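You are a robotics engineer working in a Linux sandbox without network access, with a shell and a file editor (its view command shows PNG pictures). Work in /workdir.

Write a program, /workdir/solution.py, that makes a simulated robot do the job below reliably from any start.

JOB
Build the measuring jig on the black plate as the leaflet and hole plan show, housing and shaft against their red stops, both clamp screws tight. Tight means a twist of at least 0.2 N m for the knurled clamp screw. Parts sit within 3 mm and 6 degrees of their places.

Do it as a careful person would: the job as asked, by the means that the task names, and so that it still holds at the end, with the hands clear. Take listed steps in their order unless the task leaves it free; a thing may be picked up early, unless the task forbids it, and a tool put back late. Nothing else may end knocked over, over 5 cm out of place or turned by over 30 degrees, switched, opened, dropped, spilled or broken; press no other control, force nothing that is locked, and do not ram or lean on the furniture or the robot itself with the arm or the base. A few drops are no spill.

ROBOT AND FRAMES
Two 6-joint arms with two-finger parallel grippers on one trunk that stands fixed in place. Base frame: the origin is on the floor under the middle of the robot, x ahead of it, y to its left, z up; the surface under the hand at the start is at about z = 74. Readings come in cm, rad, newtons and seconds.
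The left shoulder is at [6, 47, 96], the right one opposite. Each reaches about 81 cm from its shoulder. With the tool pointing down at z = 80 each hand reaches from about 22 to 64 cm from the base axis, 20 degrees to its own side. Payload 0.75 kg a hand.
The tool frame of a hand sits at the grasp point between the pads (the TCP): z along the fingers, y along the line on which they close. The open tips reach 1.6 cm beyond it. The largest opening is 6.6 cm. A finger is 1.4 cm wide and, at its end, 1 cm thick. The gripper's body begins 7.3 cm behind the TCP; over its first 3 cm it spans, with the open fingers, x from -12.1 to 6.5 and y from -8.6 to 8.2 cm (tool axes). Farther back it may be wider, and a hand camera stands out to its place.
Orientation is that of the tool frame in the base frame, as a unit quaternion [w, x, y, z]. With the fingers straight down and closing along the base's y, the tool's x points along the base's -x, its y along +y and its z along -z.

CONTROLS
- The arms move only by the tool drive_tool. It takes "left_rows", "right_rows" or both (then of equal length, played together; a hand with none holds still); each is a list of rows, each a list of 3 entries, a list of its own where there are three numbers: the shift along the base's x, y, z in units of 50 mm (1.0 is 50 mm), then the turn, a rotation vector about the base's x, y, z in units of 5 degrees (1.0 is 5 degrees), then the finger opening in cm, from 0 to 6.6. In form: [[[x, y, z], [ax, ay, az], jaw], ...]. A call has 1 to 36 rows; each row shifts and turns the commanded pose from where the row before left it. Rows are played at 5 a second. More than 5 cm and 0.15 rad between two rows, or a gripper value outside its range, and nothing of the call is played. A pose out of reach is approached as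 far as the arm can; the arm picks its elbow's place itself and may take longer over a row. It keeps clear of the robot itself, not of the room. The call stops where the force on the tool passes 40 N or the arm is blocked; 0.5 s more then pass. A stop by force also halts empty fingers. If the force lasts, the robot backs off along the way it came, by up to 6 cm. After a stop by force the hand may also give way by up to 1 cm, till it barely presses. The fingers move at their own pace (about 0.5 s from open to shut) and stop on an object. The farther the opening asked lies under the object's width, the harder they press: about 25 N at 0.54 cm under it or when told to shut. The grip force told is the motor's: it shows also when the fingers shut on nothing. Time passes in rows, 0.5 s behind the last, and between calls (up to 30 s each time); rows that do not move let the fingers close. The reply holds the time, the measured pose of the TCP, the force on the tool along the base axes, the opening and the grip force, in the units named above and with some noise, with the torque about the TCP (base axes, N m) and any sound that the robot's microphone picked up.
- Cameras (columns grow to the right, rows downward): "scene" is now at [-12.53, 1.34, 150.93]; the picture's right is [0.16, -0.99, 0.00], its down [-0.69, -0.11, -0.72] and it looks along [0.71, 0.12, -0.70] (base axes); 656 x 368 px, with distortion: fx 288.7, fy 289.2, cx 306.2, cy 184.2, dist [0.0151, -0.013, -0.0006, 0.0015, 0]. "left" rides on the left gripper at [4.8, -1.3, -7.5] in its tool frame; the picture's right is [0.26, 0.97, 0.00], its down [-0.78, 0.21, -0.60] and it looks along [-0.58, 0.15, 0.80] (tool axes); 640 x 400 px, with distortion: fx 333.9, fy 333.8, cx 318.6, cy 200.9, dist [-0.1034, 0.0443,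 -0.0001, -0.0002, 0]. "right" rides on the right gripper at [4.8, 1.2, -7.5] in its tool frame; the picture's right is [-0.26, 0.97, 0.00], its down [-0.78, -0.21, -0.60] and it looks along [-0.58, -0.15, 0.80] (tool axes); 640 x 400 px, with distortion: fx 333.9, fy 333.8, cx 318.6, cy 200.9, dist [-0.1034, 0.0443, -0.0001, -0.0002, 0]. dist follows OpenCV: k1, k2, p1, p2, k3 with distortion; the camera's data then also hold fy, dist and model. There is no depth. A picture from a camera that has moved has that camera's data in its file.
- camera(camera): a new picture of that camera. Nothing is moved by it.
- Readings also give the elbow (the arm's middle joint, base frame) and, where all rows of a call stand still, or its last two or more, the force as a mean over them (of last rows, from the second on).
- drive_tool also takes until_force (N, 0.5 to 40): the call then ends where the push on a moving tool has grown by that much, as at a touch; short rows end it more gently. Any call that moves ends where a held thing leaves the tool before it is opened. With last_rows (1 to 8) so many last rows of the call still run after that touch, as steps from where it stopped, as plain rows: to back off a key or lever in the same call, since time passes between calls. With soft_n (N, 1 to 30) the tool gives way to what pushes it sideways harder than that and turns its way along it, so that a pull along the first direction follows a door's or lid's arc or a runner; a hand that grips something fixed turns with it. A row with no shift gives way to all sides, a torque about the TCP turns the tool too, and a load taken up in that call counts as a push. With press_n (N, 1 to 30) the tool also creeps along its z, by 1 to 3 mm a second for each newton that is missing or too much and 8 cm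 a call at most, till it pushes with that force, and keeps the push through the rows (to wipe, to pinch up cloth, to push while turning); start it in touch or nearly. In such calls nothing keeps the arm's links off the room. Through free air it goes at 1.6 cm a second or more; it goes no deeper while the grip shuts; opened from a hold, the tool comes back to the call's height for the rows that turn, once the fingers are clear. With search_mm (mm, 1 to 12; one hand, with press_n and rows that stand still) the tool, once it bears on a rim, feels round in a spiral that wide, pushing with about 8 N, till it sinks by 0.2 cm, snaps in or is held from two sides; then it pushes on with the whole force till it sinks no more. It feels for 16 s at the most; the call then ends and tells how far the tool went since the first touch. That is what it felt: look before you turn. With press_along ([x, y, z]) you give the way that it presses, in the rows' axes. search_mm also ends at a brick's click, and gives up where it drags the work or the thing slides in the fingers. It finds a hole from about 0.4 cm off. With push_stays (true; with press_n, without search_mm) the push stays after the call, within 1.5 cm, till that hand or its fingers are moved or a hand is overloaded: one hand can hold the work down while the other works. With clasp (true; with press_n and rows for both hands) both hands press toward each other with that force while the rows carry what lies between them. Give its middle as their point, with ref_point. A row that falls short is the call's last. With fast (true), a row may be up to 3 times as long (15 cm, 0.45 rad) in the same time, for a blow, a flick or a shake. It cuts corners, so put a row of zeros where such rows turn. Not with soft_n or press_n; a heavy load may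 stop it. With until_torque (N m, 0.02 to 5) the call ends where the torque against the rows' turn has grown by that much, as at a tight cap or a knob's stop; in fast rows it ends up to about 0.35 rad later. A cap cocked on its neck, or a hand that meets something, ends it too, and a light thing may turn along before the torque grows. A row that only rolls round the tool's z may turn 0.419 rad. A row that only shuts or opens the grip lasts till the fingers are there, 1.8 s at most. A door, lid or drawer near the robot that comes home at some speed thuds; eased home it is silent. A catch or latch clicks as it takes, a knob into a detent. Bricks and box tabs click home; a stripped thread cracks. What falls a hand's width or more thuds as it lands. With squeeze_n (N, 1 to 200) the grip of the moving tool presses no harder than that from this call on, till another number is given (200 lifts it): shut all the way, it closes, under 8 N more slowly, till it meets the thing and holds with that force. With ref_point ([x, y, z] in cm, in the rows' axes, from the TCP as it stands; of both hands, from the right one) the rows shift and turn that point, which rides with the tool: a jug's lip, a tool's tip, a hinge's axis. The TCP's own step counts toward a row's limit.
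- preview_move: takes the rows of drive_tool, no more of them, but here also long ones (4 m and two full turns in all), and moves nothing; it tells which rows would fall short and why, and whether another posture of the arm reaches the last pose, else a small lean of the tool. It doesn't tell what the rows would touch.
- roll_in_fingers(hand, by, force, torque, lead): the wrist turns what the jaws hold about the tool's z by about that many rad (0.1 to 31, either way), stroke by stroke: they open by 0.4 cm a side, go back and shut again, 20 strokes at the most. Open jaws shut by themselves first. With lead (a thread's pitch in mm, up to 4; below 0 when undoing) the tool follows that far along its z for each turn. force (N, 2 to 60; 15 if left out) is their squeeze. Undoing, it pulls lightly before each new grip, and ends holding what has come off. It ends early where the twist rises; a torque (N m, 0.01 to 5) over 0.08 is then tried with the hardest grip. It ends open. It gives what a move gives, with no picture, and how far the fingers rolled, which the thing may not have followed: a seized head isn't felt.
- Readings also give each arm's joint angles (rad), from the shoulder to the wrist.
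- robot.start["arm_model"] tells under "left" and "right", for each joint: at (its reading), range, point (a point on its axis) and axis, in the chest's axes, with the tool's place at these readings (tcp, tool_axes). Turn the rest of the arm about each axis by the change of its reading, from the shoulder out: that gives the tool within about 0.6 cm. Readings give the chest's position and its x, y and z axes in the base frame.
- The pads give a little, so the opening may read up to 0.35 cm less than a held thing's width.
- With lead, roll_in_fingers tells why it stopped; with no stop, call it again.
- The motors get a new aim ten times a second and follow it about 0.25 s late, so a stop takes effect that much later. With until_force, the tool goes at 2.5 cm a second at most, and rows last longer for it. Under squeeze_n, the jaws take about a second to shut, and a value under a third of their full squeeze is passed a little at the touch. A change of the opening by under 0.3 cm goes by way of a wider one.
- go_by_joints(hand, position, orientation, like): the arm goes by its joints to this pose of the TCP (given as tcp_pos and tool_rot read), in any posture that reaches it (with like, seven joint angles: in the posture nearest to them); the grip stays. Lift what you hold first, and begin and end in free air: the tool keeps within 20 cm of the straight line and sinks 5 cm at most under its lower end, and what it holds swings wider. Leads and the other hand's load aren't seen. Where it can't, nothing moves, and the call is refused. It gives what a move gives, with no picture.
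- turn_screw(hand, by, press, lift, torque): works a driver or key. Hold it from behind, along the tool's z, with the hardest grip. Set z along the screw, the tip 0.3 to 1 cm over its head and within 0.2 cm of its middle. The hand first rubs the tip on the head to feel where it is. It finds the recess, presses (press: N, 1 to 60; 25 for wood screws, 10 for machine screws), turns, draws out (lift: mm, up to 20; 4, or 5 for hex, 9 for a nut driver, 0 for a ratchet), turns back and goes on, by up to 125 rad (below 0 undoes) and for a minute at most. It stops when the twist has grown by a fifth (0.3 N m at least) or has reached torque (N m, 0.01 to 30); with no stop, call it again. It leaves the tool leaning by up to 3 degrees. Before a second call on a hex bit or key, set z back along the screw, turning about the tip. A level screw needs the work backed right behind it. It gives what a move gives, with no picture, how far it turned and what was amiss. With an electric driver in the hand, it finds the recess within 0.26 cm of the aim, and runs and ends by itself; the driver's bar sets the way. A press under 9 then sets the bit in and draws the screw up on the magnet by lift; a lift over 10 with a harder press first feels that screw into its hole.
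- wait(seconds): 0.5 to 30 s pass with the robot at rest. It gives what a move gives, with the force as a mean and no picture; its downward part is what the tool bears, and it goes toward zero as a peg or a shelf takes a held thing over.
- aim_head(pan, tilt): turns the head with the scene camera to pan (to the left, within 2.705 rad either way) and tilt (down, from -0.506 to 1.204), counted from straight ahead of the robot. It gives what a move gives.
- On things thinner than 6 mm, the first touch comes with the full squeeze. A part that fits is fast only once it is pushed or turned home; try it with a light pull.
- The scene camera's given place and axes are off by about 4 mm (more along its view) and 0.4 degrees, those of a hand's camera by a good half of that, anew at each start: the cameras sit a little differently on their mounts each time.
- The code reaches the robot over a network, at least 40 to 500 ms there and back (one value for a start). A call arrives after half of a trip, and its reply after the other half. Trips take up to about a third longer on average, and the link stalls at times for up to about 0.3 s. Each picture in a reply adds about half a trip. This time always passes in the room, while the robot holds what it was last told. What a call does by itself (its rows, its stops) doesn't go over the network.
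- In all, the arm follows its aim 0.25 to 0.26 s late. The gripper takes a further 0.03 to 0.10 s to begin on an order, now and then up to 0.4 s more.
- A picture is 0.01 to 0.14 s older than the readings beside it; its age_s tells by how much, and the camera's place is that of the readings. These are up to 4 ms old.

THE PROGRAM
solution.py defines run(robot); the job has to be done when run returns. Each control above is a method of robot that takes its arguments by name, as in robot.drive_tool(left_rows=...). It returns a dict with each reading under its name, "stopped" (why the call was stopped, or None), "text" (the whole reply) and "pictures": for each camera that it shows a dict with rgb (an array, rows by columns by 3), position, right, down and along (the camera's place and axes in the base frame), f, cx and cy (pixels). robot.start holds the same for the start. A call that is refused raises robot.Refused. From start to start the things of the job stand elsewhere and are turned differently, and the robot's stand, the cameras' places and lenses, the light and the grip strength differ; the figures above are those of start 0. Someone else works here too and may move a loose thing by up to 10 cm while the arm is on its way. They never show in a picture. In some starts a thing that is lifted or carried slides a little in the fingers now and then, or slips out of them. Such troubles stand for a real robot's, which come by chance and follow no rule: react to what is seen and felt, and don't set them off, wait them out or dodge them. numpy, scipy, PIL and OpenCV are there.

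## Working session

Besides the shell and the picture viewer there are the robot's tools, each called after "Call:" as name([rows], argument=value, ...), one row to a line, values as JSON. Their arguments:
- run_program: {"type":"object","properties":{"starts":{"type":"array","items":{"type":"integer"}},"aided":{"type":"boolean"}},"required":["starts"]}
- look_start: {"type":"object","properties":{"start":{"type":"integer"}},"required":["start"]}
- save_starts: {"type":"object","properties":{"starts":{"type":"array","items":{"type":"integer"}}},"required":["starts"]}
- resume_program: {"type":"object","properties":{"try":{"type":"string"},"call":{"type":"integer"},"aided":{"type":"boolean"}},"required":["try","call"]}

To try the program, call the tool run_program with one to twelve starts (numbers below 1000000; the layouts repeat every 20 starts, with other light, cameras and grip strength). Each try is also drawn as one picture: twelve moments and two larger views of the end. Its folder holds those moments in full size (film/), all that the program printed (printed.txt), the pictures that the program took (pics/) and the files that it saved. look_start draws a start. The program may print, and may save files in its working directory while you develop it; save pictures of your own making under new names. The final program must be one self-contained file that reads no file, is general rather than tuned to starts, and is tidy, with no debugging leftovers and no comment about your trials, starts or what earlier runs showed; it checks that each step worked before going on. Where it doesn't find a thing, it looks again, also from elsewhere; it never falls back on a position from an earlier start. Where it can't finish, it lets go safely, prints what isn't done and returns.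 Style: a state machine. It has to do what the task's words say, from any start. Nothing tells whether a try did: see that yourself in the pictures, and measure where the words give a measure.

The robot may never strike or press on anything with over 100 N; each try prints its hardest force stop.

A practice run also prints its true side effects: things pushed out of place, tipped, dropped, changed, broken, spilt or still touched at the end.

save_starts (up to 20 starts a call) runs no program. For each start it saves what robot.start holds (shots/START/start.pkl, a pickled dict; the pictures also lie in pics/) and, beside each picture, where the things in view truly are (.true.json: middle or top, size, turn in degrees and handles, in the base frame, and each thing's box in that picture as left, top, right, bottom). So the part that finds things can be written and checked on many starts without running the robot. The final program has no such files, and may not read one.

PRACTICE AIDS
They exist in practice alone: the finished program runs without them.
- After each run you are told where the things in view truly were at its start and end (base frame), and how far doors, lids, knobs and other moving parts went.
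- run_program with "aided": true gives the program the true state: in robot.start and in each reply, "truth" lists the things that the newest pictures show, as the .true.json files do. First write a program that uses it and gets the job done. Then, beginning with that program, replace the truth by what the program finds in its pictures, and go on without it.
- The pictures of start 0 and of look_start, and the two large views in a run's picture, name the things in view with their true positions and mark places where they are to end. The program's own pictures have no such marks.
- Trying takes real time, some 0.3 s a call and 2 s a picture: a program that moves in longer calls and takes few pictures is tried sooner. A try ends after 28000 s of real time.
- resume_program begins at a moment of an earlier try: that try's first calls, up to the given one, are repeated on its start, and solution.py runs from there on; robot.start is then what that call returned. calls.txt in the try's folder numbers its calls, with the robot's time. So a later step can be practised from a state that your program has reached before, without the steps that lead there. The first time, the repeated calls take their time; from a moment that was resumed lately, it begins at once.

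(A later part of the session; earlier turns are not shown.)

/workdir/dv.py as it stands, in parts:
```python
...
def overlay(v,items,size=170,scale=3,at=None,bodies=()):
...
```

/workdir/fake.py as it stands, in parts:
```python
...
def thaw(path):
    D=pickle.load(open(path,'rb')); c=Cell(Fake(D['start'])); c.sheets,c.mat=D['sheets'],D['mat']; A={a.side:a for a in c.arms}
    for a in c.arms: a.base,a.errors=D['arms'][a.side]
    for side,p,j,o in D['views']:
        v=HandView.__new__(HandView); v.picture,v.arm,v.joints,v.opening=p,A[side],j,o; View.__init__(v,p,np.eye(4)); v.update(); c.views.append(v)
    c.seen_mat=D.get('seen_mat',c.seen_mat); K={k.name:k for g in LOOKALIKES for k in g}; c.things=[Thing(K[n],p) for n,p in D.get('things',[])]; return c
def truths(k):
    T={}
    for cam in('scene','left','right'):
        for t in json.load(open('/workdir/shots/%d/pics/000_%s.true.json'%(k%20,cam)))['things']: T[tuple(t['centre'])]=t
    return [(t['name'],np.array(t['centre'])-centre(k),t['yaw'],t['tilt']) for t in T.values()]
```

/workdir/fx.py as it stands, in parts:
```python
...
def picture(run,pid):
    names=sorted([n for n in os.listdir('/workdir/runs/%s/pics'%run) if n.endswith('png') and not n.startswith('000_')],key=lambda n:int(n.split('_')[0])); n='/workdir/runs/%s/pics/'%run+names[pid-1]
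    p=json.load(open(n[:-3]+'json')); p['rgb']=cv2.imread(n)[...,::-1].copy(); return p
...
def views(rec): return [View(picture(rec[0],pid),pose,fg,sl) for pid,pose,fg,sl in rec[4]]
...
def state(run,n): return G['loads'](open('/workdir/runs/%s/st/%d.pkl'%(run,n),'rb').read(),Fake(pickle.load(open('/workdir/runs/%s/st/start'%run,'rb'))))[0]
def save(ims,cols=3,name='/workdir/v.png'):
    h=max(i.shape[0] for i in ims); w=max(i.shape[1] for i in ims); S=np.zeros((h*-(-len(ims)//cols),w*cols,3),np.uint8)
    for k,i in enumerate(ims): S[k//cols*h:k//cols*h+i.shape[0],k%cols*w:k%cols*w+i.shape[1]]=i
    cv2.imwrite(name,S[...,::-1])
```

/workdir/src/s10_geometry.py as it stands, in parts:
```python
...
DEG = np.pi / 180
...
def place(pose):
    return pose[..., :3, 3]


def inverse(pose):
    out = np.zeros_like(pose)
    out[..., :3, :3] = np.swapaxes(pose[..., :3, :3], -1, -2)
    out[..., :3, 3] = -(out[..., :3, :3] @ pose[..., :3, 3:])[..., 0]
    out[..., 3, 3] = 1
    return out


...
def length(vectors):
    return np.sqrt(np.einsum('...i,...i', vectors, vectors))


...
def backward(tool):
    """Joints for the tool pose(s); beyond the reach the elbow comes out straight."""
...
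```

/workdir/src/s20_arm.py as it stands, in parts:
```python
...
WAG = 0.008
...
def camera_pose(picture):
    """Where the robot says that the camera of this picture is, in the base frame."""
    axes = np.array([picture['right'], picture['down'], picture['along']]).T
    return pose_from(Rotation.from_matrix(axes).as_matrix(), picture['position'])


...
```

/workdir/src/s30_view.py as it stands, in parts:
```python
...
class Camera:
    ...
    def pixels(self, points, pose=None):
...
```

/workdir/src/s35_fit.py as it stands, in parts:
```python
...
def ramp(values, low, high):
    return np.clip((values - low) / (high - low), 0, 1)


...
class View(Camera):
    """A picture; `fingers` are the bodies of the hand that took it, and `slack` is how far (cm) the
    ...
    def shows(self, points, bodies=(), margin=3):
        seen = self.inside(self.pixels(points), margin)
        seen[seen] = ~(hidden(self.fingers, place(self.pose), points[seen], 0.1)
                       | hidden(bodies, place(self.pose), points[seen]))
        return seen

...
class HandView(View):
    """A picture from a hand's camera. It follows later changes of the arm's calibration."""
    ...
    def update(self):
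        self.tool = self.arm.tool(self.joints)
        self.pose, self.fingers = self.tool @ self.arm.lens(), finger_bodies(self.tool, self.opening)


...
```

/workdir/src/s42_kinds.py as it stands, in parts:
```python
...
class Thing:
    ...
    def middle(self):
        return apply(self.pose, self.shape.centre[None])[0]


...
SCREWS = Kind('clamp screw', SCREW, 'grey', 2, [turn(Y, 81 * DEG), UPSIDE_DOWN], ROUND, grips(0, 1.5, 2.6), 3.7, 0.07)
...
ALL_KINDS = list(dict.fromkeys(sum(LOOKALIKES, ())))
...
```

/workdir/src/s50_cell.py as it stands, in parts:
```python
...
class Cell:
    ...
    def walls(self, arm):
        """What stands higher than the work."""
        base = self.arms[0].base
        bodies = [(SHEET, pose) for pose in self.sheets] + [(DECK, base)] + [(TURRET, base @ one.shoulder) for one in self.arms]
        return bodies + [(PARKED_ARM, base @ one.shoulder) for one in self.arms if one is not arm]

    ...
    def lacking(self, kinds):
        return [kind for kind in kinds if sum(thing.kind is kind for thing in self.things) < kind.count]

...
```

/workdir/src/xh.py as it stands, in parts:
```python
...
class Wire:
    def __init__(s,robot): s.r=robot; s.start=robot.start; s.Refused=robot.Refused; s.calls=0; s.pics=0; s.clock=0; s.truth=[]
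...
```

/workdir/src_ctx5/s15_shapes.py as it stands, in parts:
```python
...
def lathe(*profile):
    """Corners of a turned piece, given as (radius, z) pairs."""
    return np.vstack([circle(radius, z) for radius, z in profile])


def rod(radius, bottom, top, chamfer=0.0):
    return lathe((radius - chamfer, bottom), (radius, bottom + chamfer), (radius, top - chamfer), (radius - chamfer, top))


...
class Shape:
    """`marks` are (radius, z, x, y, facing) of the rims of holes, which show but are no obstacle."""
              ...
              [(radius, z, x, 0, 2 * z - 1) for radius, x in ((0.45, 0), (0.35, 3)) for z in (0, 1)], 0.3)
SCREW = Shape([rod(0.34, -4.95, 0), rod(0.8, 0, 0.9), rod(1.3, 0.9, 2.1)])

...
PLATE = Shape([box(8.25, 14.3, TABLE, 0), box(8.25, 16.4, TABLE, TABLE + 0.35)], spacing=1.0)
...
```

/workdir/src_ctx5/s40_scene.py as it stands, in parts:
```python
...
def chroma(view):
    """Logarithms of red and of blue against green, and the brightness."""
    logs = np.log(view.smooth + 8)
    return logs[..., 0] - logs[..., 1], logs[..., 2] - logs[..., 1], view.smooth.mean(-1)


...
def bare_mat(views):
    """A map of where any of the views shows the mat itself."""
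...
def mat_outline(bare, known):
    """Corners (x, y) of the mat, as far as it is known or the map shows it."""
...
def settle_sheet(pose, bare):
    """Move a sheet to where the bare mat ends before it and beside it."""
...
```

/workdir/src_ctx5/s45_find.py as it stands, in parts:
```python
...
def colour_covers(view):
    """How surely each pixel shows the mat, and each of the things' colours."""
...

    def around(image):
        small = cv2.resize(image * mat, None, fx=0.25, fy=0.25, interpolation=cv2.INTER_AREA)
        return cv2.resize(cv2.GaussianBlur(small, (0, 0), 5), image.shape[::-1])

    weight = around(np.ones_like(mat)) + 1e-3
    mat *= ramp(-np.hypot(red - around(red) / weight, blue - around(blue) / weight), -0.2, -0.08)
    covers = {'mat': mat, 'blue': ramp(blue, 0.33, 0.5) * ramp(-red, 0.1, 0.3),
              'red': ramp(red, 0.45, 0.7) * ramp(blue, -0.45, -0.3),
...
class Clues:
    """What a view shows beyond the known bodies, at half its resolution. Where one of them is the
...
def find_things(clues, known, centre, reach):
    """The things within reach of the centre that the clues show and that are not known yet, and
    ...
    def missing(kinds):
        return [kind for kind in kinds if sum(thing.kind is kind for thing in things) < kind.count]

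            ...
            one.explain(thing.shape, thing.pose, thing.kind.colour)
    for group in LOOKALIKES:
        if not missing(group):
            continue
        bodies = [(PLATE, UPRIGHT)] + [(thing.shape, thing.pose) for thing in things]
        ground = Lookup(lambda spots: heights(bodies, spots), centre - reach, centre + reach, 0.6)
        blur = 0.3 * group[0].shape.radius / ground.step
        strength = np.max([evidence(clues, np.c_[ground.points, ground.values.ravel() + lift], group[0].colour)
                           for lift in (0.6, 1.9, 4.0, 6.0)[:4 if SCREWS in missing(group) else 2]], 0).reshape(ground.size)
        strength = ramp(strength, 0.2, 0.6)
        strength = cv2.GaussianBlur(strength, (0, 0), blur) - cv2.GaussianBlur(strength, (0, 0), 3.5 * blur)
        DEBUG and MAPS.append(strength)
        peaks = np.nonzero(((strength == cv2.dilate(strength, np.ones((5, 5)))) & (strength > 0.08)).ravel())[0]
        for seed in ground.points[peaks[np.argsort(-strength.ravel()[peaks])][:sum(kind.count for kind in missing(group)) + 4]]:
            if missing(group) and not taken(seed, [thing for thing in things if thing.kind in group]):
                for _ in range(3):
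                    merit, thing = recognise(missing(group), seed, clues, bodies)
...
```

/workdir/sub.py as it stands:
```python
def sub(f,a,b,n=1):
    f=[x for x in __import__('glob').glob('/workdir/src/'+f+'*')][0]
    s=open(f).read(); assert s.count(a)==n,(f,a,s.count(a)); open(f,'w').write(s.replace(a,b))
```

View /workdir/v.png

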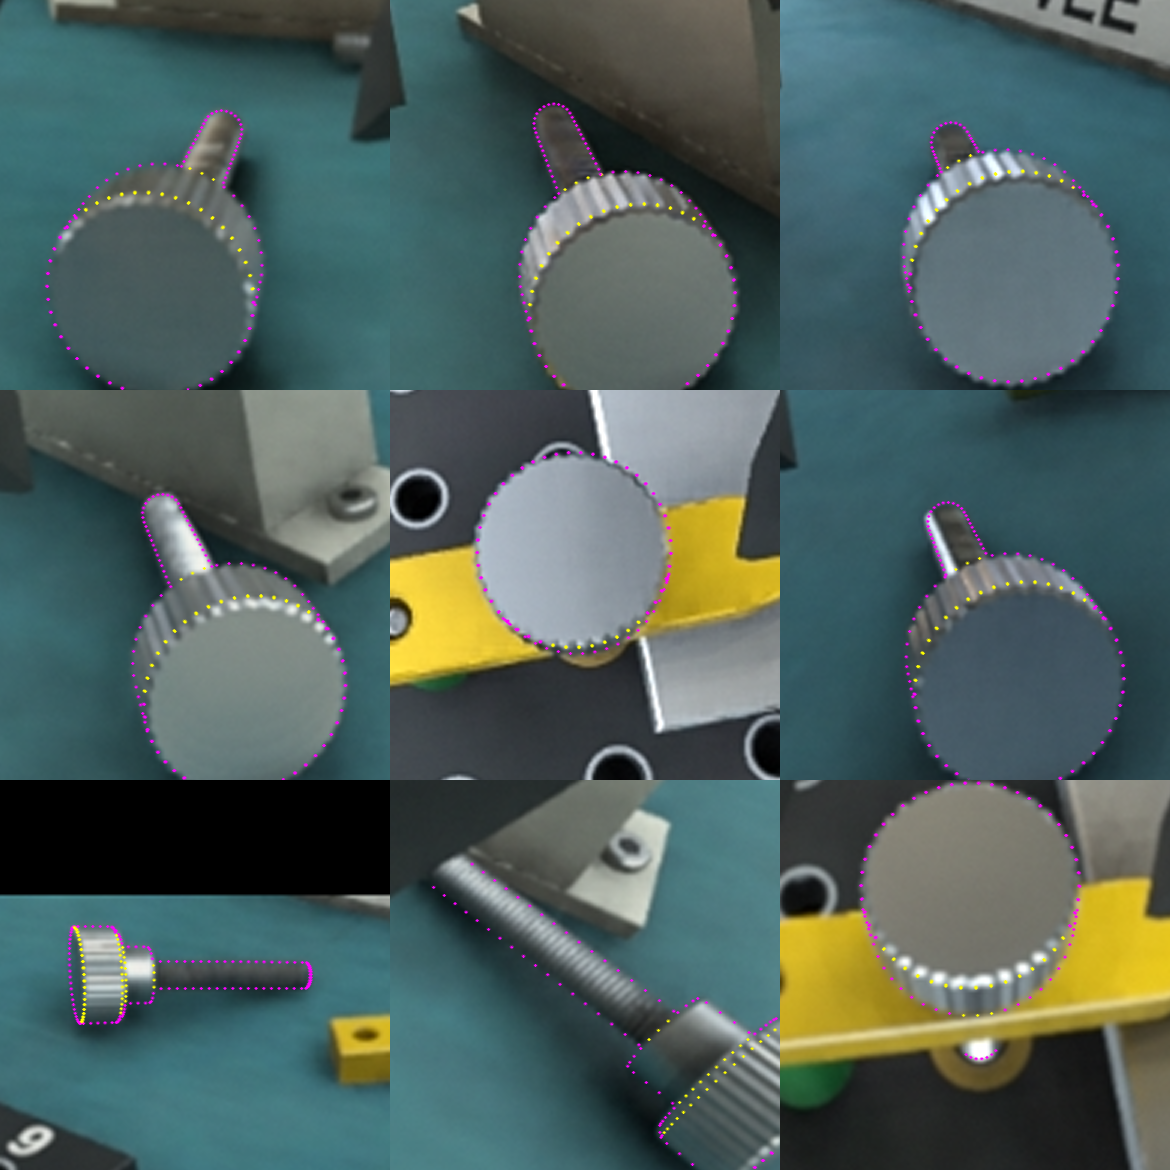

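```bash
cd /workdir && export OPENBLAS_NUM_THREADS=1
cat >> fx.py <<'E'
def pics(run): return sorted([n for n in os.listdir('/workdir/runs/%s/pics'%run) if n.endswith('png') and not n.startswith('000_')],key=lambda n:int(n.split('_')[0]))
def hand_view(c,run,pid):
    side=pics(run)[pid-1][:-4].split('_')[1]
    if side=='scene': return None
    p=picture(run,pid); a=[a for a in c.arms if a.side==side][0]; v=HandView.__new__(HandView)
    v.picture,v.arm,v.joints,v.opening=p,a,backward(inverse(a.shoulder)@camera_pose(p)@inverse(a.mount)),6.6; View.__init__(v,p,np.eye(4)); v.update(); return v
def survey(run,last,first=1):
    c=state(run,min(int(n[:-4]) for n in os.listdir('/workdir/runs/%s/st'%run) if n[0]!='s')).cell
    c.views=[v for v in (hand_view(c,run,k) for k in range(first,last+1)) if v]; return c
E
cat > q.py <<'E'
from fx import *
c=survey('015_start16',30)
print([(t.kind.name,t.middle().round(1).tolist()) for t in c.things])
print([t for t in truths(16) if 'vee' in t[0] or 'ball' in t[0]])
p=[t[1] for t in truths(16) if 'vee' in t[0] and min(length(t[1]-o.middle()) for o in c.things)>1][0]
V=sorted([v for v in c.views if v.shows(p[None],margin=15)[0]],key=lambda v:length(place(v.pose)-p))
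save([overlay(v,[],130,2.6,at=p) for v in V[:8]],4)
E
timeout 500 python3 q.py
```

```text
[('pin rack', [-0.1, 30.0, -1.1]), ('housing', [-12.3, -32.9, -0.7]), ('screw rack', [11.5, -26.5, -0.0]), ('cradle', [1.0, -39.0, -1.1]), ('stop pin', [8.4, 30.0, 1.7]), ('stop pin', [2.8, 35.4, 1.6]), ('stop pin', [-8.4, 30.0, 1.7]), ('stop pin', [-2.8, 24.6, 1.7]), ('rest post', [17.3, 31.9, -0.4]), ('rest post', [12.8, 8.0, -0.4]), ('rest post', [3.8, 42.1, -0.5]), ('heel post', [-11.3, 7.0, 0.5]), ('heel post', [-12.4, 11.5, 0.5]), ('strap', [19.1, -17.2, -1.6]), ('strap', [-0.4, -23.6, -1.6]), ('shaft', [6.9, -48.6, -0.9]), ('vee block', [-14.3, 29.9, 0.1]), ('clamp screw', [17.5, -8.9, -1.1]), ('clamp screw', [7.9, -32.1, -1.1]), ('reference ball', [-12.6, 43.9, 1.3])]
[('steel vee block', array([16.3, 14.8,  0.1]), -85.0, 0), ('steel vee block', array([-14.3,  29.9,   0.1]), -150.0, 0), ('white reference ball', array([-12.5,  44. ,   1.3]), 102.0, 0)]
```

View /workdir/v.png

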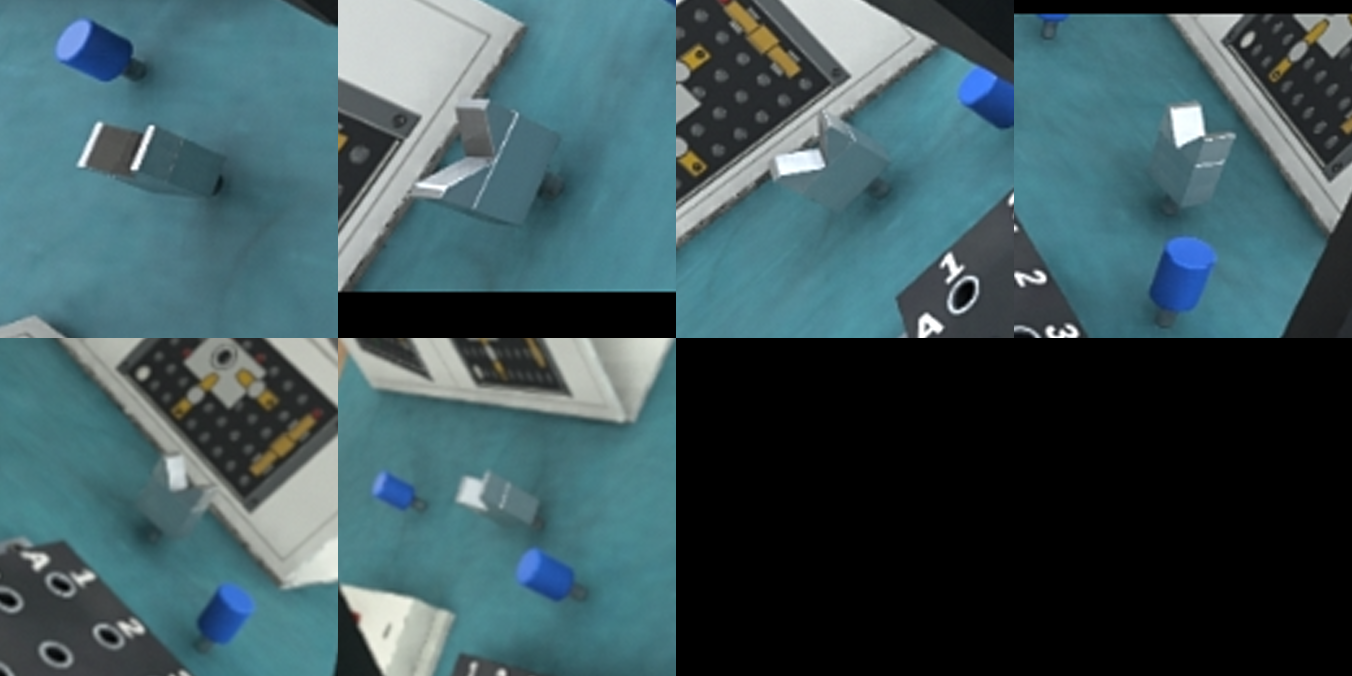

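```bash
cd /workdir && export OPENBLAS_NUM_THREADS=1 && cat > q.py <<'E'
from fx import *
c=survey('015_start16',30); p=np.array([16.3,14.8,.1])
V=sorted([v for v in c.views if v.shows(p[None],margin=15)[0]],key=lambda v:length(place(v.pose)-p))
ims=[]
for v in V[:6]:
    cl=Clues(v,c.seen_mat,c.walls(v.arm)); red,blue,br=chroma(v); u=v.pixels(p[None])[0].astype(int); sl=np.s_[max(u[1]-60,0):u[1]+60,max(u[0]-60,0):u[0]+60]
    cov=colour_covers(v); op=cv2.resize((cl.depth>0).reshape(cl.shape).astype(np.uint8),None,fx=2,fy=2,interpolation=0)
    a=np.dstack([cov['grey'],op*.3,cov['mat']])[sl]*255; b=np.dstack([ramp(red,-.9,0)]*3)[sl]*255
    ims+=[cv2.resize(np.uint8(x),None,fx=1.8,fy=1.8) for x in (v.rgb[sl],a,b)]
    print(np.median(red[sl]),red[u[1],u[0]],np.median(blue[sl]),blue[u[1],u[0]])
save(ims,6)
dv.DEBUG=True
T,D=find_things([Clues(v,c.seen_mat,c.walls(v.arm)) for v in c.views],c.things,np.zeros(2),np.array([45,75.]))
print([(t.kind.name,t.middle()) for t in T],D)
M=dv.MAPS[-1]; print(M[int((45+16.3)/.6)-3:int((45+16.3)/.6)+4,int((75+14.8)/.6)-3:int((75+14.8)/.6)+4])
E
timeout 500 python3 q.py
```

```text
-0.42638016 -0.30647564 0.08158302 0.06685209
-0.44964695 -0.36164808 0.08031893 0.103535175
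-0.34337342 -0.33248377 0.072206974 0.0676384
-0.4863994 -0.36602783 0.07855797 0.073331356
-0.14508033 -0.32119703 0.028902292 0.03190756
-0.46595645 -0.2251234 0.04215336 0.034710407
[] []
[[-0. -0. -0. -0. -0. -0. -0.]
 [-0. -0. -0. -0. -0. -0. -0.]
 [-0. -0. -0. -0. -0. -0. -0.]
 [-0. -0. -0. -0. -0. -0. -0.]
 [-0. -0. -0. -0. -0. -0. -0.]
 [-0. -0. -0. -0. -0. -0. -0.]
 [-0. -0. -0. -0. -0. -0. -0.]]
```

View /workdir/v.png

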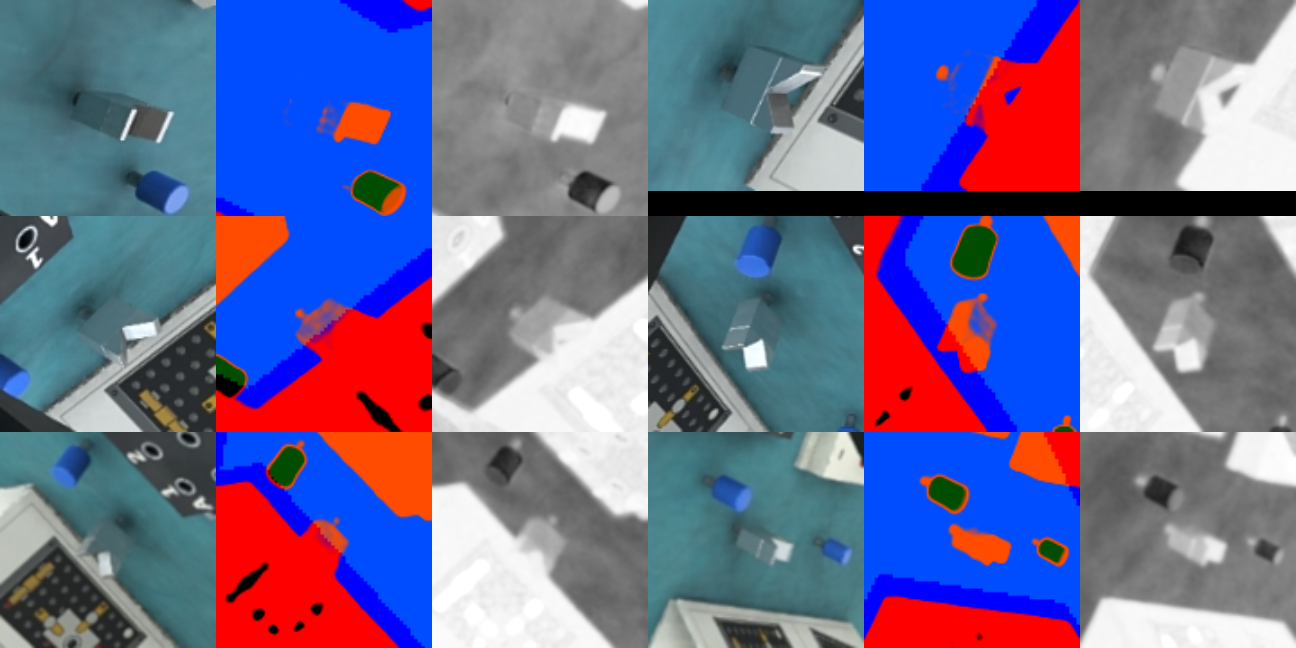

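```bash
cd /workdir && export OPENBLAS_NUM_THREADS=1 && cat > t3.py <<'E'
# detection over all recorded surveys: t3.py part nviews [names]
from fx import *
dv.DEBUG=len(sys.argv)>4
S=[p.split('/')[1] for p in sorted(glob.glob('runs/01[23]_start*/cell.pkl'))]+[p.split('/')[1] for p in sorted(glob.glob('runs/0*_start*/st'))]
S=sys.argv[3].split(',') if len(sys.argv)>3 else S[int(sys.argv[1])::2]
for run in S:
    k=int(run.split('start')[1]); n=int(sys.argv[2])
    if os.path.exists('runs/%s/cell.pkl'%run): c=thaw('runs/%s/cell.pkl'%run); V=c.views[:n]
    else: c=survey(run,min(n+8,len(pics(run)))); V=c.views[:n]
    t=time.process_time()
    b=bare_mat(V); c.sheets=[settle_sheet(s,b) for s in c.sheets]; m=mat_outline(b,PLATE.corners[:,:2])
    T,D=find_things([Clues(v,m,c.walls(v.arm)) for v in V],[],np.zeros(2),np.array([45,75.])); c.things=T
    tr=truths(k); bad=[]
    for th in T:
        if th.kind.count==1 and th.kind.name.split()[-1] in('rack','cradle') : continue
        if 'screw' in th.kind.name: bad.append('s%s%.0f'%(th.middle()[:2].round(),np.arccos(th.pose[2,2])/DEG)); continue
        n,p,y,tl=min(tr,key=lambda t:length(t[1]-th.middle()))
        if length(p-th.middle())>.35 or th.kind.name not in n: bad.append('%s/%s %s'%(th.kind.name,n,(th.middle()-p).round(1)))
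        if 'strap' in n and abs((np.arctan2(th.pose[1,0],th.pose[0,0])/DEG-y+180)%360-180)>5: bad.append('yaw')
    print(run,len(T),'cpu %.0f'%(time.process_time()-t),[x.name for x in c.lacking(ALL_KINDS)],' '.join(bad),np.array(D[:3]).round().tolist(),flush=True)
    pickle.dump((c.sheets,[(th.kind.name,th.pose) for th in T]),open('things%d.pkl'%(k%20),'wb'))
E
(timeout 560 python3 -u t3.py 0 20 > a.txt 2>&1 &  timeout 560 python3 -u t3.py 1 20 > b.txt 2>&1; wait); sort a.txt b.txt | cut -c1-220
```

```text
012_start16 21 cpu 23 [] s[  8. -32.]80 s[17. -9.]82 []
012_start17 19 cpu 25 ['reference ball', 'vee block'] s[  1. -21.]82 s[  7. -30.]81 [[-17.0, 35.0], [-5.0, 44.0], [10.0, 14.0]]
012_start2 20 cpu 27 ['reference ball'] s[ 13. -34.]85 s[  3. -31.]81 [[-7.0, 44.0], [-11.0, 36.0], [8.0, -35.0]]
012_start6 18 cpu 28 ['reference ball', 'vee block'] s[ 16. -36.]82 s[  3. -25.]81 [[-16.0, 20.0], [2.0, 19.0], [4.0, 43.0]]
013_start0 21 cpu 27 [] s[ 18. -32.]81 s[ -3. -18.]82 []
013_start1 21 cpu 26 [] s[  4. -23.]81 s[  4. -32.]81 []
013_start10 21 cpu 23 [] s[  3. -26.]81 s[ 15. -28.]81 []
013_start11 21 cpu 24 [] s[ 12. -37.]82 s[ 16. -18.]82 []
013_start12 20 cpu 24 ['clamp screw'] s[  3. -24.]81 [[19.0, 6.0], [-19.0, -51.0], [-5.0, -18.0]]
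013_start18 21 cpu 21 [] s[ 16. -20.]80 s[  1. -25.]80 []
013_start3 21 cpu 18 [] s[ 15. -15.]82 s[  6. -24.]81 []
013_start7 21 cpu 19 [] s[ 13. -25.]41 s[ 14. -35.]83 []
014_start0 21 cpu 20 [] s[ -3. -18.]81 s[ 18. -32.]82 []
014_start11 20 cpu 21 ['vee block'] s[ 12. -37.]82 s[ 15. -18.]80 [[16.0, 4.0], [5.0, -53.0], [10.0, -59.0]]
014_start17 21 cpu 16 [] s[  8. -30.]81 s[  1. -22.]81 []
014_start20 21 cpu 18 [] s[ -3. -18.]82 vee block/steel vee block [-0.7 -0.   0.6] s[ 18. -32.]81 []
014_start8 21 cpu 18 [] s[ 20. -22.]83 s[ 12. -15.]80 []
015_start0 21 cpu 21 [] s[ -3. -18.]82 s[ 18. -32.]82 []
015_start16 19 cpu 21 ['reference ball', 'vee block'] s[17. -9.]82 s[  8. -32.]80 [[-13.0, 43.0], [16.0, 15.0], [-9.0, 34.0]]
015_start17 21 cpu 21 [] s[  8. -30.]81 s[  1. -21.]82 []
015_start20 21 cpu 28 [] s[ 18. -32.]80 s[ -3. -18.]82 []
015_start28 20 cpu 28 ['clamp screw'] s[ 12. -15.]81 [[20.0, -25.0], [20.0, -28.0], [15.0, -20.0]]
015_start40 21 cpu 26 [] s[ 18. -32.]82 s[ -3. -18.]81 []
015_start60 21 cpu 26 [] s[ -3. -18.]81 s[ 18. -32.]81 []
015_start8 20 cpu 24 ['clamp screw'] s[ 12. -15.]81 [[19.0, -26.0]]
```

```bash
cd /workdir && export OPENBLAS_NUM_THREADS=1 && python3 - <<'E'
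from sub import sub
sub('s45','''    def around(image):
        small = cv2.resize(image * mat, None, fx=0.25, fy=0.25, interpolation=cv2.INTER_AREA)
        return cv2.resize(cv2.GaussianBlur(small, (0, 0), 5), image.shape[::-1])

    weight = around(np.ones_like(mat)) + 1e-3
    mat *= ramp(-np.hypot(red - around(red) / weight, blue - around(blue) / weight), -0.2, -0.08)
''','''    def around(image, weight):
        small = cv2.resize(np.dstack([image * weight, weight + 1e-3]), None, fx=0.25, fy=0.25, interpolation=cv2.INTER_AREA)
        small = cv2.GaussianBlur(small, (0, 0), 7)
        return cv2.resize(small[..., 0] / small[..., 1], image.shape[::-1])

    plain = mat
    for _ in range(3):
        redder = cv2.GaussianBlur(red, (0, 0), 0.8) - around(red, plain)
        plain = mat * ramp(-np.hypot(redder * np.where(redder > 0, 1, 0.6), 0.6 * (blue - around(blue, plain))), -0.125, -0.05)
    mat = plain
''')
sub('s45',"for lift in (0.6, 1.9, 4.0, 6.0)[:4 if SCREWS in missing(group) else 2]]","for lift in (0.6, 1.9, 3.6, 5.6)[:4 if SCREWS in group else 2]]")
sub('s15',"SCREW = Shape([rod(0.34, -4.95, 0), rod(0.8, 0, 0.9), rod(1.3, 0.9, 2.1)])","SCREW = Shape([lathe((0.31, -4.97), (0.37, -4.9), (0.37, 0)), rod(0.78, 0, 0.9), lathe((1.17, 0.9), (1.29, 1.02), (1.29, 2.1))])")
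E
(timeout 560 python3 -u t3.py 0 20 > a.txt 2>&1 &  timeout 560 python3 -u t3.py 1 20 > b.txt 2>&1; wait); sort a.txt b.txt | cut -c1-220
```

```text
012_start16 21 cpu 20 [] s[  8. -32.]80 s[18. -9.]81 []
012_start17 21 cpu 26 [] s[  1. -22.]82 s[  8. -30.]81 []
012_start2 20 cpu 24 ['reference ball'] s[ 13. -34.]85 s[  3. -31.]81 [[-7.0, 44.0], [-11.0, 36.0], [8.0, -35.0]]
012_start6 21 cpu 19 [] s[  3. -25.]81 s[ 16. -36.]81 []
013_start0 21 cpu 18 [] s[ 18. -32.]81 s[ -3. -18.]81 []
013_start1 21 cpu 17 [] s[  4. -23.]80 s[  4. -32.]81 []
013_start10 21 cpu 17 [] s[  3. -26.]81 s[ 15. -28.]81 []
013_start11 21 cpu 18 [] s[ 12. -37.]81 s[ 16. -18.]81 []
013_start12 21 cpu 18 [] s[  3. -24.]81 s[ 12. -30.]1 []
013_start18 21 cpu 17 [] s[ 16. -20.]79 s[  1. -25.]79 []
013_start3 21 cpu 18 [] s[ 15. -15.]82 s[  6. -24.]80 []
013_start7 21 cpu 18 [] s[ 14. -25.]33 s[ 14. -35.]80 []
014_start0 21 cpu 24 [] s[ -3. -18.]80 s[ 18. -32.]80 []
014_start11 21 cpu 20 [] s[ 12. -37.]80 s[ 15. -18.]80 []
014_start17 21 cpu 18 [] s[  1. -22.]82 s[  8. -30.]81 []
014_start20 21 cpu 18 [] s[ -3. -18.]82 s[ 18. -32.]80 []
014_start8 21 cpu 20 [] s[ 20. -22.]80 s[ 12. -15.]80 []
015_start0 21 cpu 21 [] s[ -3. -18.]81 s[ 18. -32.]79 []
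015_start16 20 cpu 20 ['reference ball'] s[17. -9.]81 s[  8. -32.]80 [[-13.0, 43.0], [7.0, -0.0], [16.0, 61.0]]
015_start17 21 cpu 22 [] s[  1. -21.]81 s[  8. -30.]81 []
015_start20 21 cpu 21 [] s[ 18. -32.]78 s[ -3. -18.]81 []
015_start28 21 cpu 20 [] s[ 12. -15.]80 s[ 20. -22.]80 []
015_start40 21 cpu 19 [] s[ 18. -32.]81 s[ -3. -18.]80 []
015_start60 21 cpu 18 [] s[ -3. -18.]81 s[ 18. -32.]80 []
015_start8 21 cpu 22 [] s[ 20. -22.]80 s[ 12. -15.]80 []
```

```bash
cd /workdir && sed -n '/call 232/,/call 253/p' runs/015_start0/log.txt | cut -c1-170; sed -n '/call 268/,/call 283/p' runs/015_start0/log.txt | cut -c1-170;  sed -n '/call 223/,/call 239/p' runs/015_start17/log.txt | cut -c1-170; sed -n '/fetch.*housing/,/fetch.*strap/p' runs/015_start16/log.txt | tail -22 | cut -c1-170
```

```text
[put] call 232 pic 46 sim 422 real 675 cpu 53 lean 39d
   trim 6 [ 0.24  0.05 -0.01 -0.01 -0.02 -0.02]
   in hand 0.91 0.91 26.3 [-0.21  0.34 -0.03  0.4  -0.55  0.1 ] 3.55
   trim 6 [-0.06 -0.33 -0.08  0.   -0.01 -0.05]
   in hand 0.90 0.90 26.3 [ 0.02  0.06 -0.02  0.05  0.01  0.03] 3.55
    edge want [ 4.93  3.25 -3.  ] left [-0.59 -0.17  0.2  -1.08  0.58 -0.57] F [0.1, 1.5, -0.1] dq [ 0.6  -0.54 -1.62  4.68  5.76 -4.  ] False 0.0
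    edge want [-0.59 -0.17 -3.  ] left [-1.37  0.01 -2.09 -1.15  0.82 -0.57] F [-7.9, -14.6, 2.4] dq [ 1.3   3.78 -3.23  5.65  5.17 -2.58] False 0.0
    edge want [-1.37  0.01 -3.  ] left [-0.84 -2.81 -3.44 -1.52  0.99 -0.69] F [1.0, 0.9, 1.2] dq [-1.05 -0.62  8.77  1.87  3.38 -0.06] False 0.0
    edge want [-0.84 -2.81 -5.  ] left [-0.84 -2.08 -3.82 -1.42  1.01 -0.66] F [4.2, 7.4, 3.5] dq [-0.22  5.79 -4.02  6.47 12.31 -3.93] False 0.0
    edge want [-0.84 -2.08 -3.  ] left [-1.11 -2.29 -2.69 -1.47  1.22 -0.63] F [4.3, 9.2, 5.5] dq [-0.75  2.04 -1.08 11.06 12.57 -7.68] False 0.0
    edge want [-1.11 -2.29 -5.  ] left [-1.11 -2.29 -5.   -1.47  1.22 -0.63] F [2.3, 4.5, 5.9] dq [-0.49  5.72  0.    6.26  8.21 -2.13] False 0.0
   laid -0.07 [-0.89  0.29 -0.72  1.47 -1.22  0.63]
    edge want [ 1.64  0.07 -0.18] left [ 0.   -1.03 -2.46 -2.21  1.18 -0.67] F [3.5, 7.6, -3.9] dq [-0.34  2.48  0.02 -0.25  2.82 -3.99] False 0.0
    edge want [ 0.01 -1.54 -2.46] left [ 0.38 -1.09 -1.2  -2.04  0.96 -0.62] F [6.0, 11.8, -3.1] dq [-1.17 -2.29  2.34  1.68  2.5  -6.16] False 0.0
    edge want [ 0.57 -1.12 -1.2 ] left [ 0.51 -1.28 -1.17 -2.22  0.92 -0.45] F [6.2, 10.2, -4.1] dq [ -1.25  -0.12  -0.19   2.35   4.52 -11.78] False 0.0
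    edge want [ 0.57 -1.37 -1.17] left [ 0.78 -1.24 -0.58 -2.14  1.09 -0.78] F [0.7, 2.0, -3.0] dq [-1.2   2.05 -7.16  4.58 11.6  -8.41] False 0.0
    edge want [ 0.91 -1.22 -0.58] left [ 0.37 -0.77 -0.91 -1.96  1.24 -0.7 ] F [3.1, 5.3, -2.5] dq [-1.91 -0.72  2.18  5.04 -0.99 -6.63] False 0.0
   trim 9 [ 0.3   0.21  0.02 -0.02  0.04  0.04]
   confirm 0.90 27.5 [-1.16  2.25 -0.09  0.17  0.31  1.05]
   locate ['0.90', '0.91', '0.91'] [-1.79  1.06 -1.14 -1.94  1.25  0.34] [2.89 4.53 1.97]
SETBACK the housing is not well seated at the rests
    truth [2.  3.2 3.4] yaw -89.0 tilt 0 est-true [ 0.11  0.12 -0.3 ]
[recover] call 253 pic 49 sim 448 real 726 cpu 54 
[put] call 268 pic 52 sim 478 real 763 cpu 56 lean 11d
   trim 17 [ 0.31 -0.23 -0.29  0.15  0.04 -0.01]
   in hand 0.84 0.84 37.2 [-0.15 -0.17 -0.11  0.49  0.24  0.57] 3.56
   trim 16 [ 0.06  0.15 -0.01  0.01  0.02  0.02]
   in hand 0.86 0.86 37.2 [-0.02 -0.02 -0.03 -0.01  0.06  0.01] 3.56
    edge want [ 2.62  2.78 -3.8 ] left [ 0.44 -0.51  1.82 -0.27 -0.14  0.28] F [-9.3, 7.7, -0.8] dq [-0.03 -4.93  3.8  -0.02 -4.64 -6.75] False 0.0
    edge want [ 0.44 -0.51 -3.  ] left [-1.14  0.62 -2.29  0.04  0.17 -0.27] F [-1.1, 1.6, 3.5] dq [ 0.55  3.12  1.39 -3.57  0.66  7.58] False 0.0
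    edge want [-1.14  0.62 -3.  ] left [-0.42 -0.27 -2.77 -0.37 -0.01  0.27] F [-6.6, 6.7, 2.1] dq [ 0.11  3.7   2.87 -2.67 -6.5  -5.17] False 0.0
    edge want [-0.42 -0.27 -5.  ] left [-1.9   1.28 -4.9   0.02  0.29  0.06] F [-0.2, -0.9, 5.8] dq [ 0.31  7.4   1.83 -3.33  1.74  0.95] False 0.0
   laid -0.03 [-0.1  -3.28 -0.33 -0.02 -0.29 -0.06]
    edge want [ 0.11  4.19 -2.11] left [ 0.36  0.06 -1.26 -0.49 -0.35  0.16] F [1.3, -0.8, -2.5] dq [ 0.38 -0.65  0.25  0.23 -0.62 -3.96] False 0.0
   trim 24 [-0.04 -0.3   0.07 -0.09 -0.04  0.  ]
   confirm 0.90 46.8 [-0.    0.03 -0.06  0.17  0.43 -0.27]
    truth [2.1 3.  3.4] yaw -90.0 tilt 0 est-true [ 0.04  0.04 -0.03]
[choose] call 283 pic 55 sim 497 real 793 cpu 56 
[put] call 223 pic 46 sim 414 real 649 cpu 50 lean 34d
   trim 8 [-0.15  0.02  0.11 -0.03 -0.09 -0.  ]
   in hand 0.94 0.94 24.2 [ 0.11  0.1  -0.33 -0.78  0.22  0.39] 3.54
   trim 8 [ 0.03 -0.13 -0.11 -0.01 -0.01 -0.01]
   in hand 0.92 0.92 24.2 [ 0.01 -0.02 -0.   -0.1  -0.04  0.09] 3.54
    edge want [ 1.02  1.98 -3.53] left [ 0.97 -0.02  1.45 -0.45 -0.33  0.03] F [-8.5, 4.0, -0.4] dq [ 1.44 -3.49  1.71 -2.76 -2.51  4.42] False 0.0
    edge want [ 0.97 -0.02 -3.  ] left [ 0.79 -0.1  -1.3  -0.39 -0.15  0.15] F [-9.1, 3.4, 3.3] dq [ 1.48  4.07 -1.53 -3.69 -2.1   3.62] False 0.0
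    edge want [ 0.79 -0.1  -3.  ] left [-0.23  0.68 -2.87 -0.   -0.11  0.13] F [-2.5, 3.2, 3.3] dq [-0.09  3.65  2.77  1.29 -5.62  0.75] False 0.0
    edge want [-0.23  0.68 -5.  ] left [-0.35  0.91 -5.03  0.15 -0.11  0.28] F [-2.5, 2.8, 5.4] dq [-0.24  8.28  1.76  2.08 -6.96  0.17] False 0.0
   laid -0.09 [-1.65 -2.91 -0.89 -0.15  0.11 -0.28]
    edge want [ 2.1   3.3  -0.08] left [ 0.79  0.36 -0.23 -0.04  0.1   0.56] F [-3.2, 0.0, -2.9] dq [ 2.12 -0.1   2.49 -3.7  -3.72 -4.17] False 0.0
    edge want [ 1.18  0.54 -0.23] left [ 0.08 -0.17 -0.49 -0.21  0.1   0.41] F [-1.3, 0.5, -2.8] dq [ 0.91 -0.39  3.16 -4.88 -3.34 -0.44] False 0.0
   trim 13 [-0.16 -0.14  0.04  0.08  0.01  0.  ]
   confirm 0.84 40.5 [ 1.3   0.27  0.04  0.07  0.12 -0.35]
    truth [2.2 3.  3.4] yaw -90.0 tilt 0 est-true [0.25 0.3  0.05]
[choose] call 239 pic 49 sim 436 real 688 cpu 50 
    edge want [-2.56 -0.89 -3.27] left [-1.94 -0.67 -0.21 -0.07  0.23  0.16] F [0.7, 0.3, 2.8] dq [ 1.22  1.48 -0.29 -9.59  5.39  7.88] True 0.0
    edge want [-1.94 -0.67 -0.21] left [-0.2   0.83  0.08  0.15  0.07 -0.56] F [1.1, 0.0, -0.6] dq [ 1.05 -0.36 -0.15  3.98  1.89  4.89] True 0.0
   locate ['0.87', '0.90', '0.90'] [ 0.01  0.05  0.16  0.    0.   -0.02] [-12.41 -31.34  -2.05]
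   grip [ 1.25 -0.   -0.42  0.   -0.24  0.  ] 3.56 3.5
    edge want [-0.02 -0.02 10.  ] left [ 0.81  1.14  1.    0.01 -0.35 -0.28] F [2.2, 1.3, -8.7] dq [-2.98 -0.9  -0.36  6.73  3.75 -8.89] False 0.0
    truth [-12.3 -32.9  -0.6] yaw -54.0 tilt 0 est-true [-0.83 -0.2  -0.53]
[put] call 261 pic 55 sim 483 real 768 cpu 64 lean 34c
   trim 2 [ 0.14 -0.07 -0.07 -0.   -0.01 -0.01]
   in hand 0.85 0.85 17.9 [ 0.03  0.11 -0.25 -0.3  -0.26  0.4 ] 3.56
   trim 3 [ 0.01  0.03 -0.22  0.01 -0.01  0.04]
   in hand 0.82 0.82 17.9 [ 0.01 -0.03 -0.08 -0.02 -0.06  0.03] 3.56
    edge want [ 4.69  4.42 -3.  ] left [-2.09  1.28  0.43 -0.83  1.01  1.14] F [1.5, -0.9, 0.4] dq [ 2.42  0.36 -2.12  4.49  4.56 -6.55] False 0.0
    edge want [-2.09  1.28 -3.  ] left [-1.26  0.93 -1.1  -0.75  1.13  1.  ] F [-7.3, -11.1, 1.7] dq [  0.5    3.25  -1.28  10.29   0.73 -10.75] False 0.0
    edge want [-1.26  0.93 -3.  ] left [-1.19  0.38 -2.9  -0.83  1.01  1.13] F [-6.8, -10.9, 5.1] dq [  0.66   4.49   2.19   9.79  -3.81 -14.87] False 0.0
    edge want [-1.19  0.38 -5.  ] left [-1.74 -1.02 -5.2  -1.26  1.04  1.31] F [-2.7, -5.0, 5.6] dq [  0.94   7.91   0.35   2.07   2.58 -11.14] False 0.0
   laid -0.04 [-0.26 -0.98 -0.38  1.26 -1.04 -1.31]
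    edge want [1.41 1.7  0.18] left [-0.32 -0.23 -1.11 -1.85  1.51  1.1 ] F [2.8, 2.9, -2.9] dq [ 0.4   0.4   0.13 -1.7   1.36  0.01] False 0.0
   trim 4 [-0.08 -0.02  0.17  0.02  0.02  0.04]
   confirm 0.80 23.1 [ 0.09  1.61 -0.11 -0.02  0.05 -0.69]
    truth [2.1 3.2 3.4] yaw -91.0 tilt 0 est-true [-0.05 -0.28 -0.1 ]
[choose] call 276 pic 58 sim 503 real 801 cpu 65 
[fetch] call 276 pic 58 sim 503 real 803 cpu 67 strap [ -0.36 -23.57  -1.55] > B6 right cost 1.3 lean 1d w1.8
```

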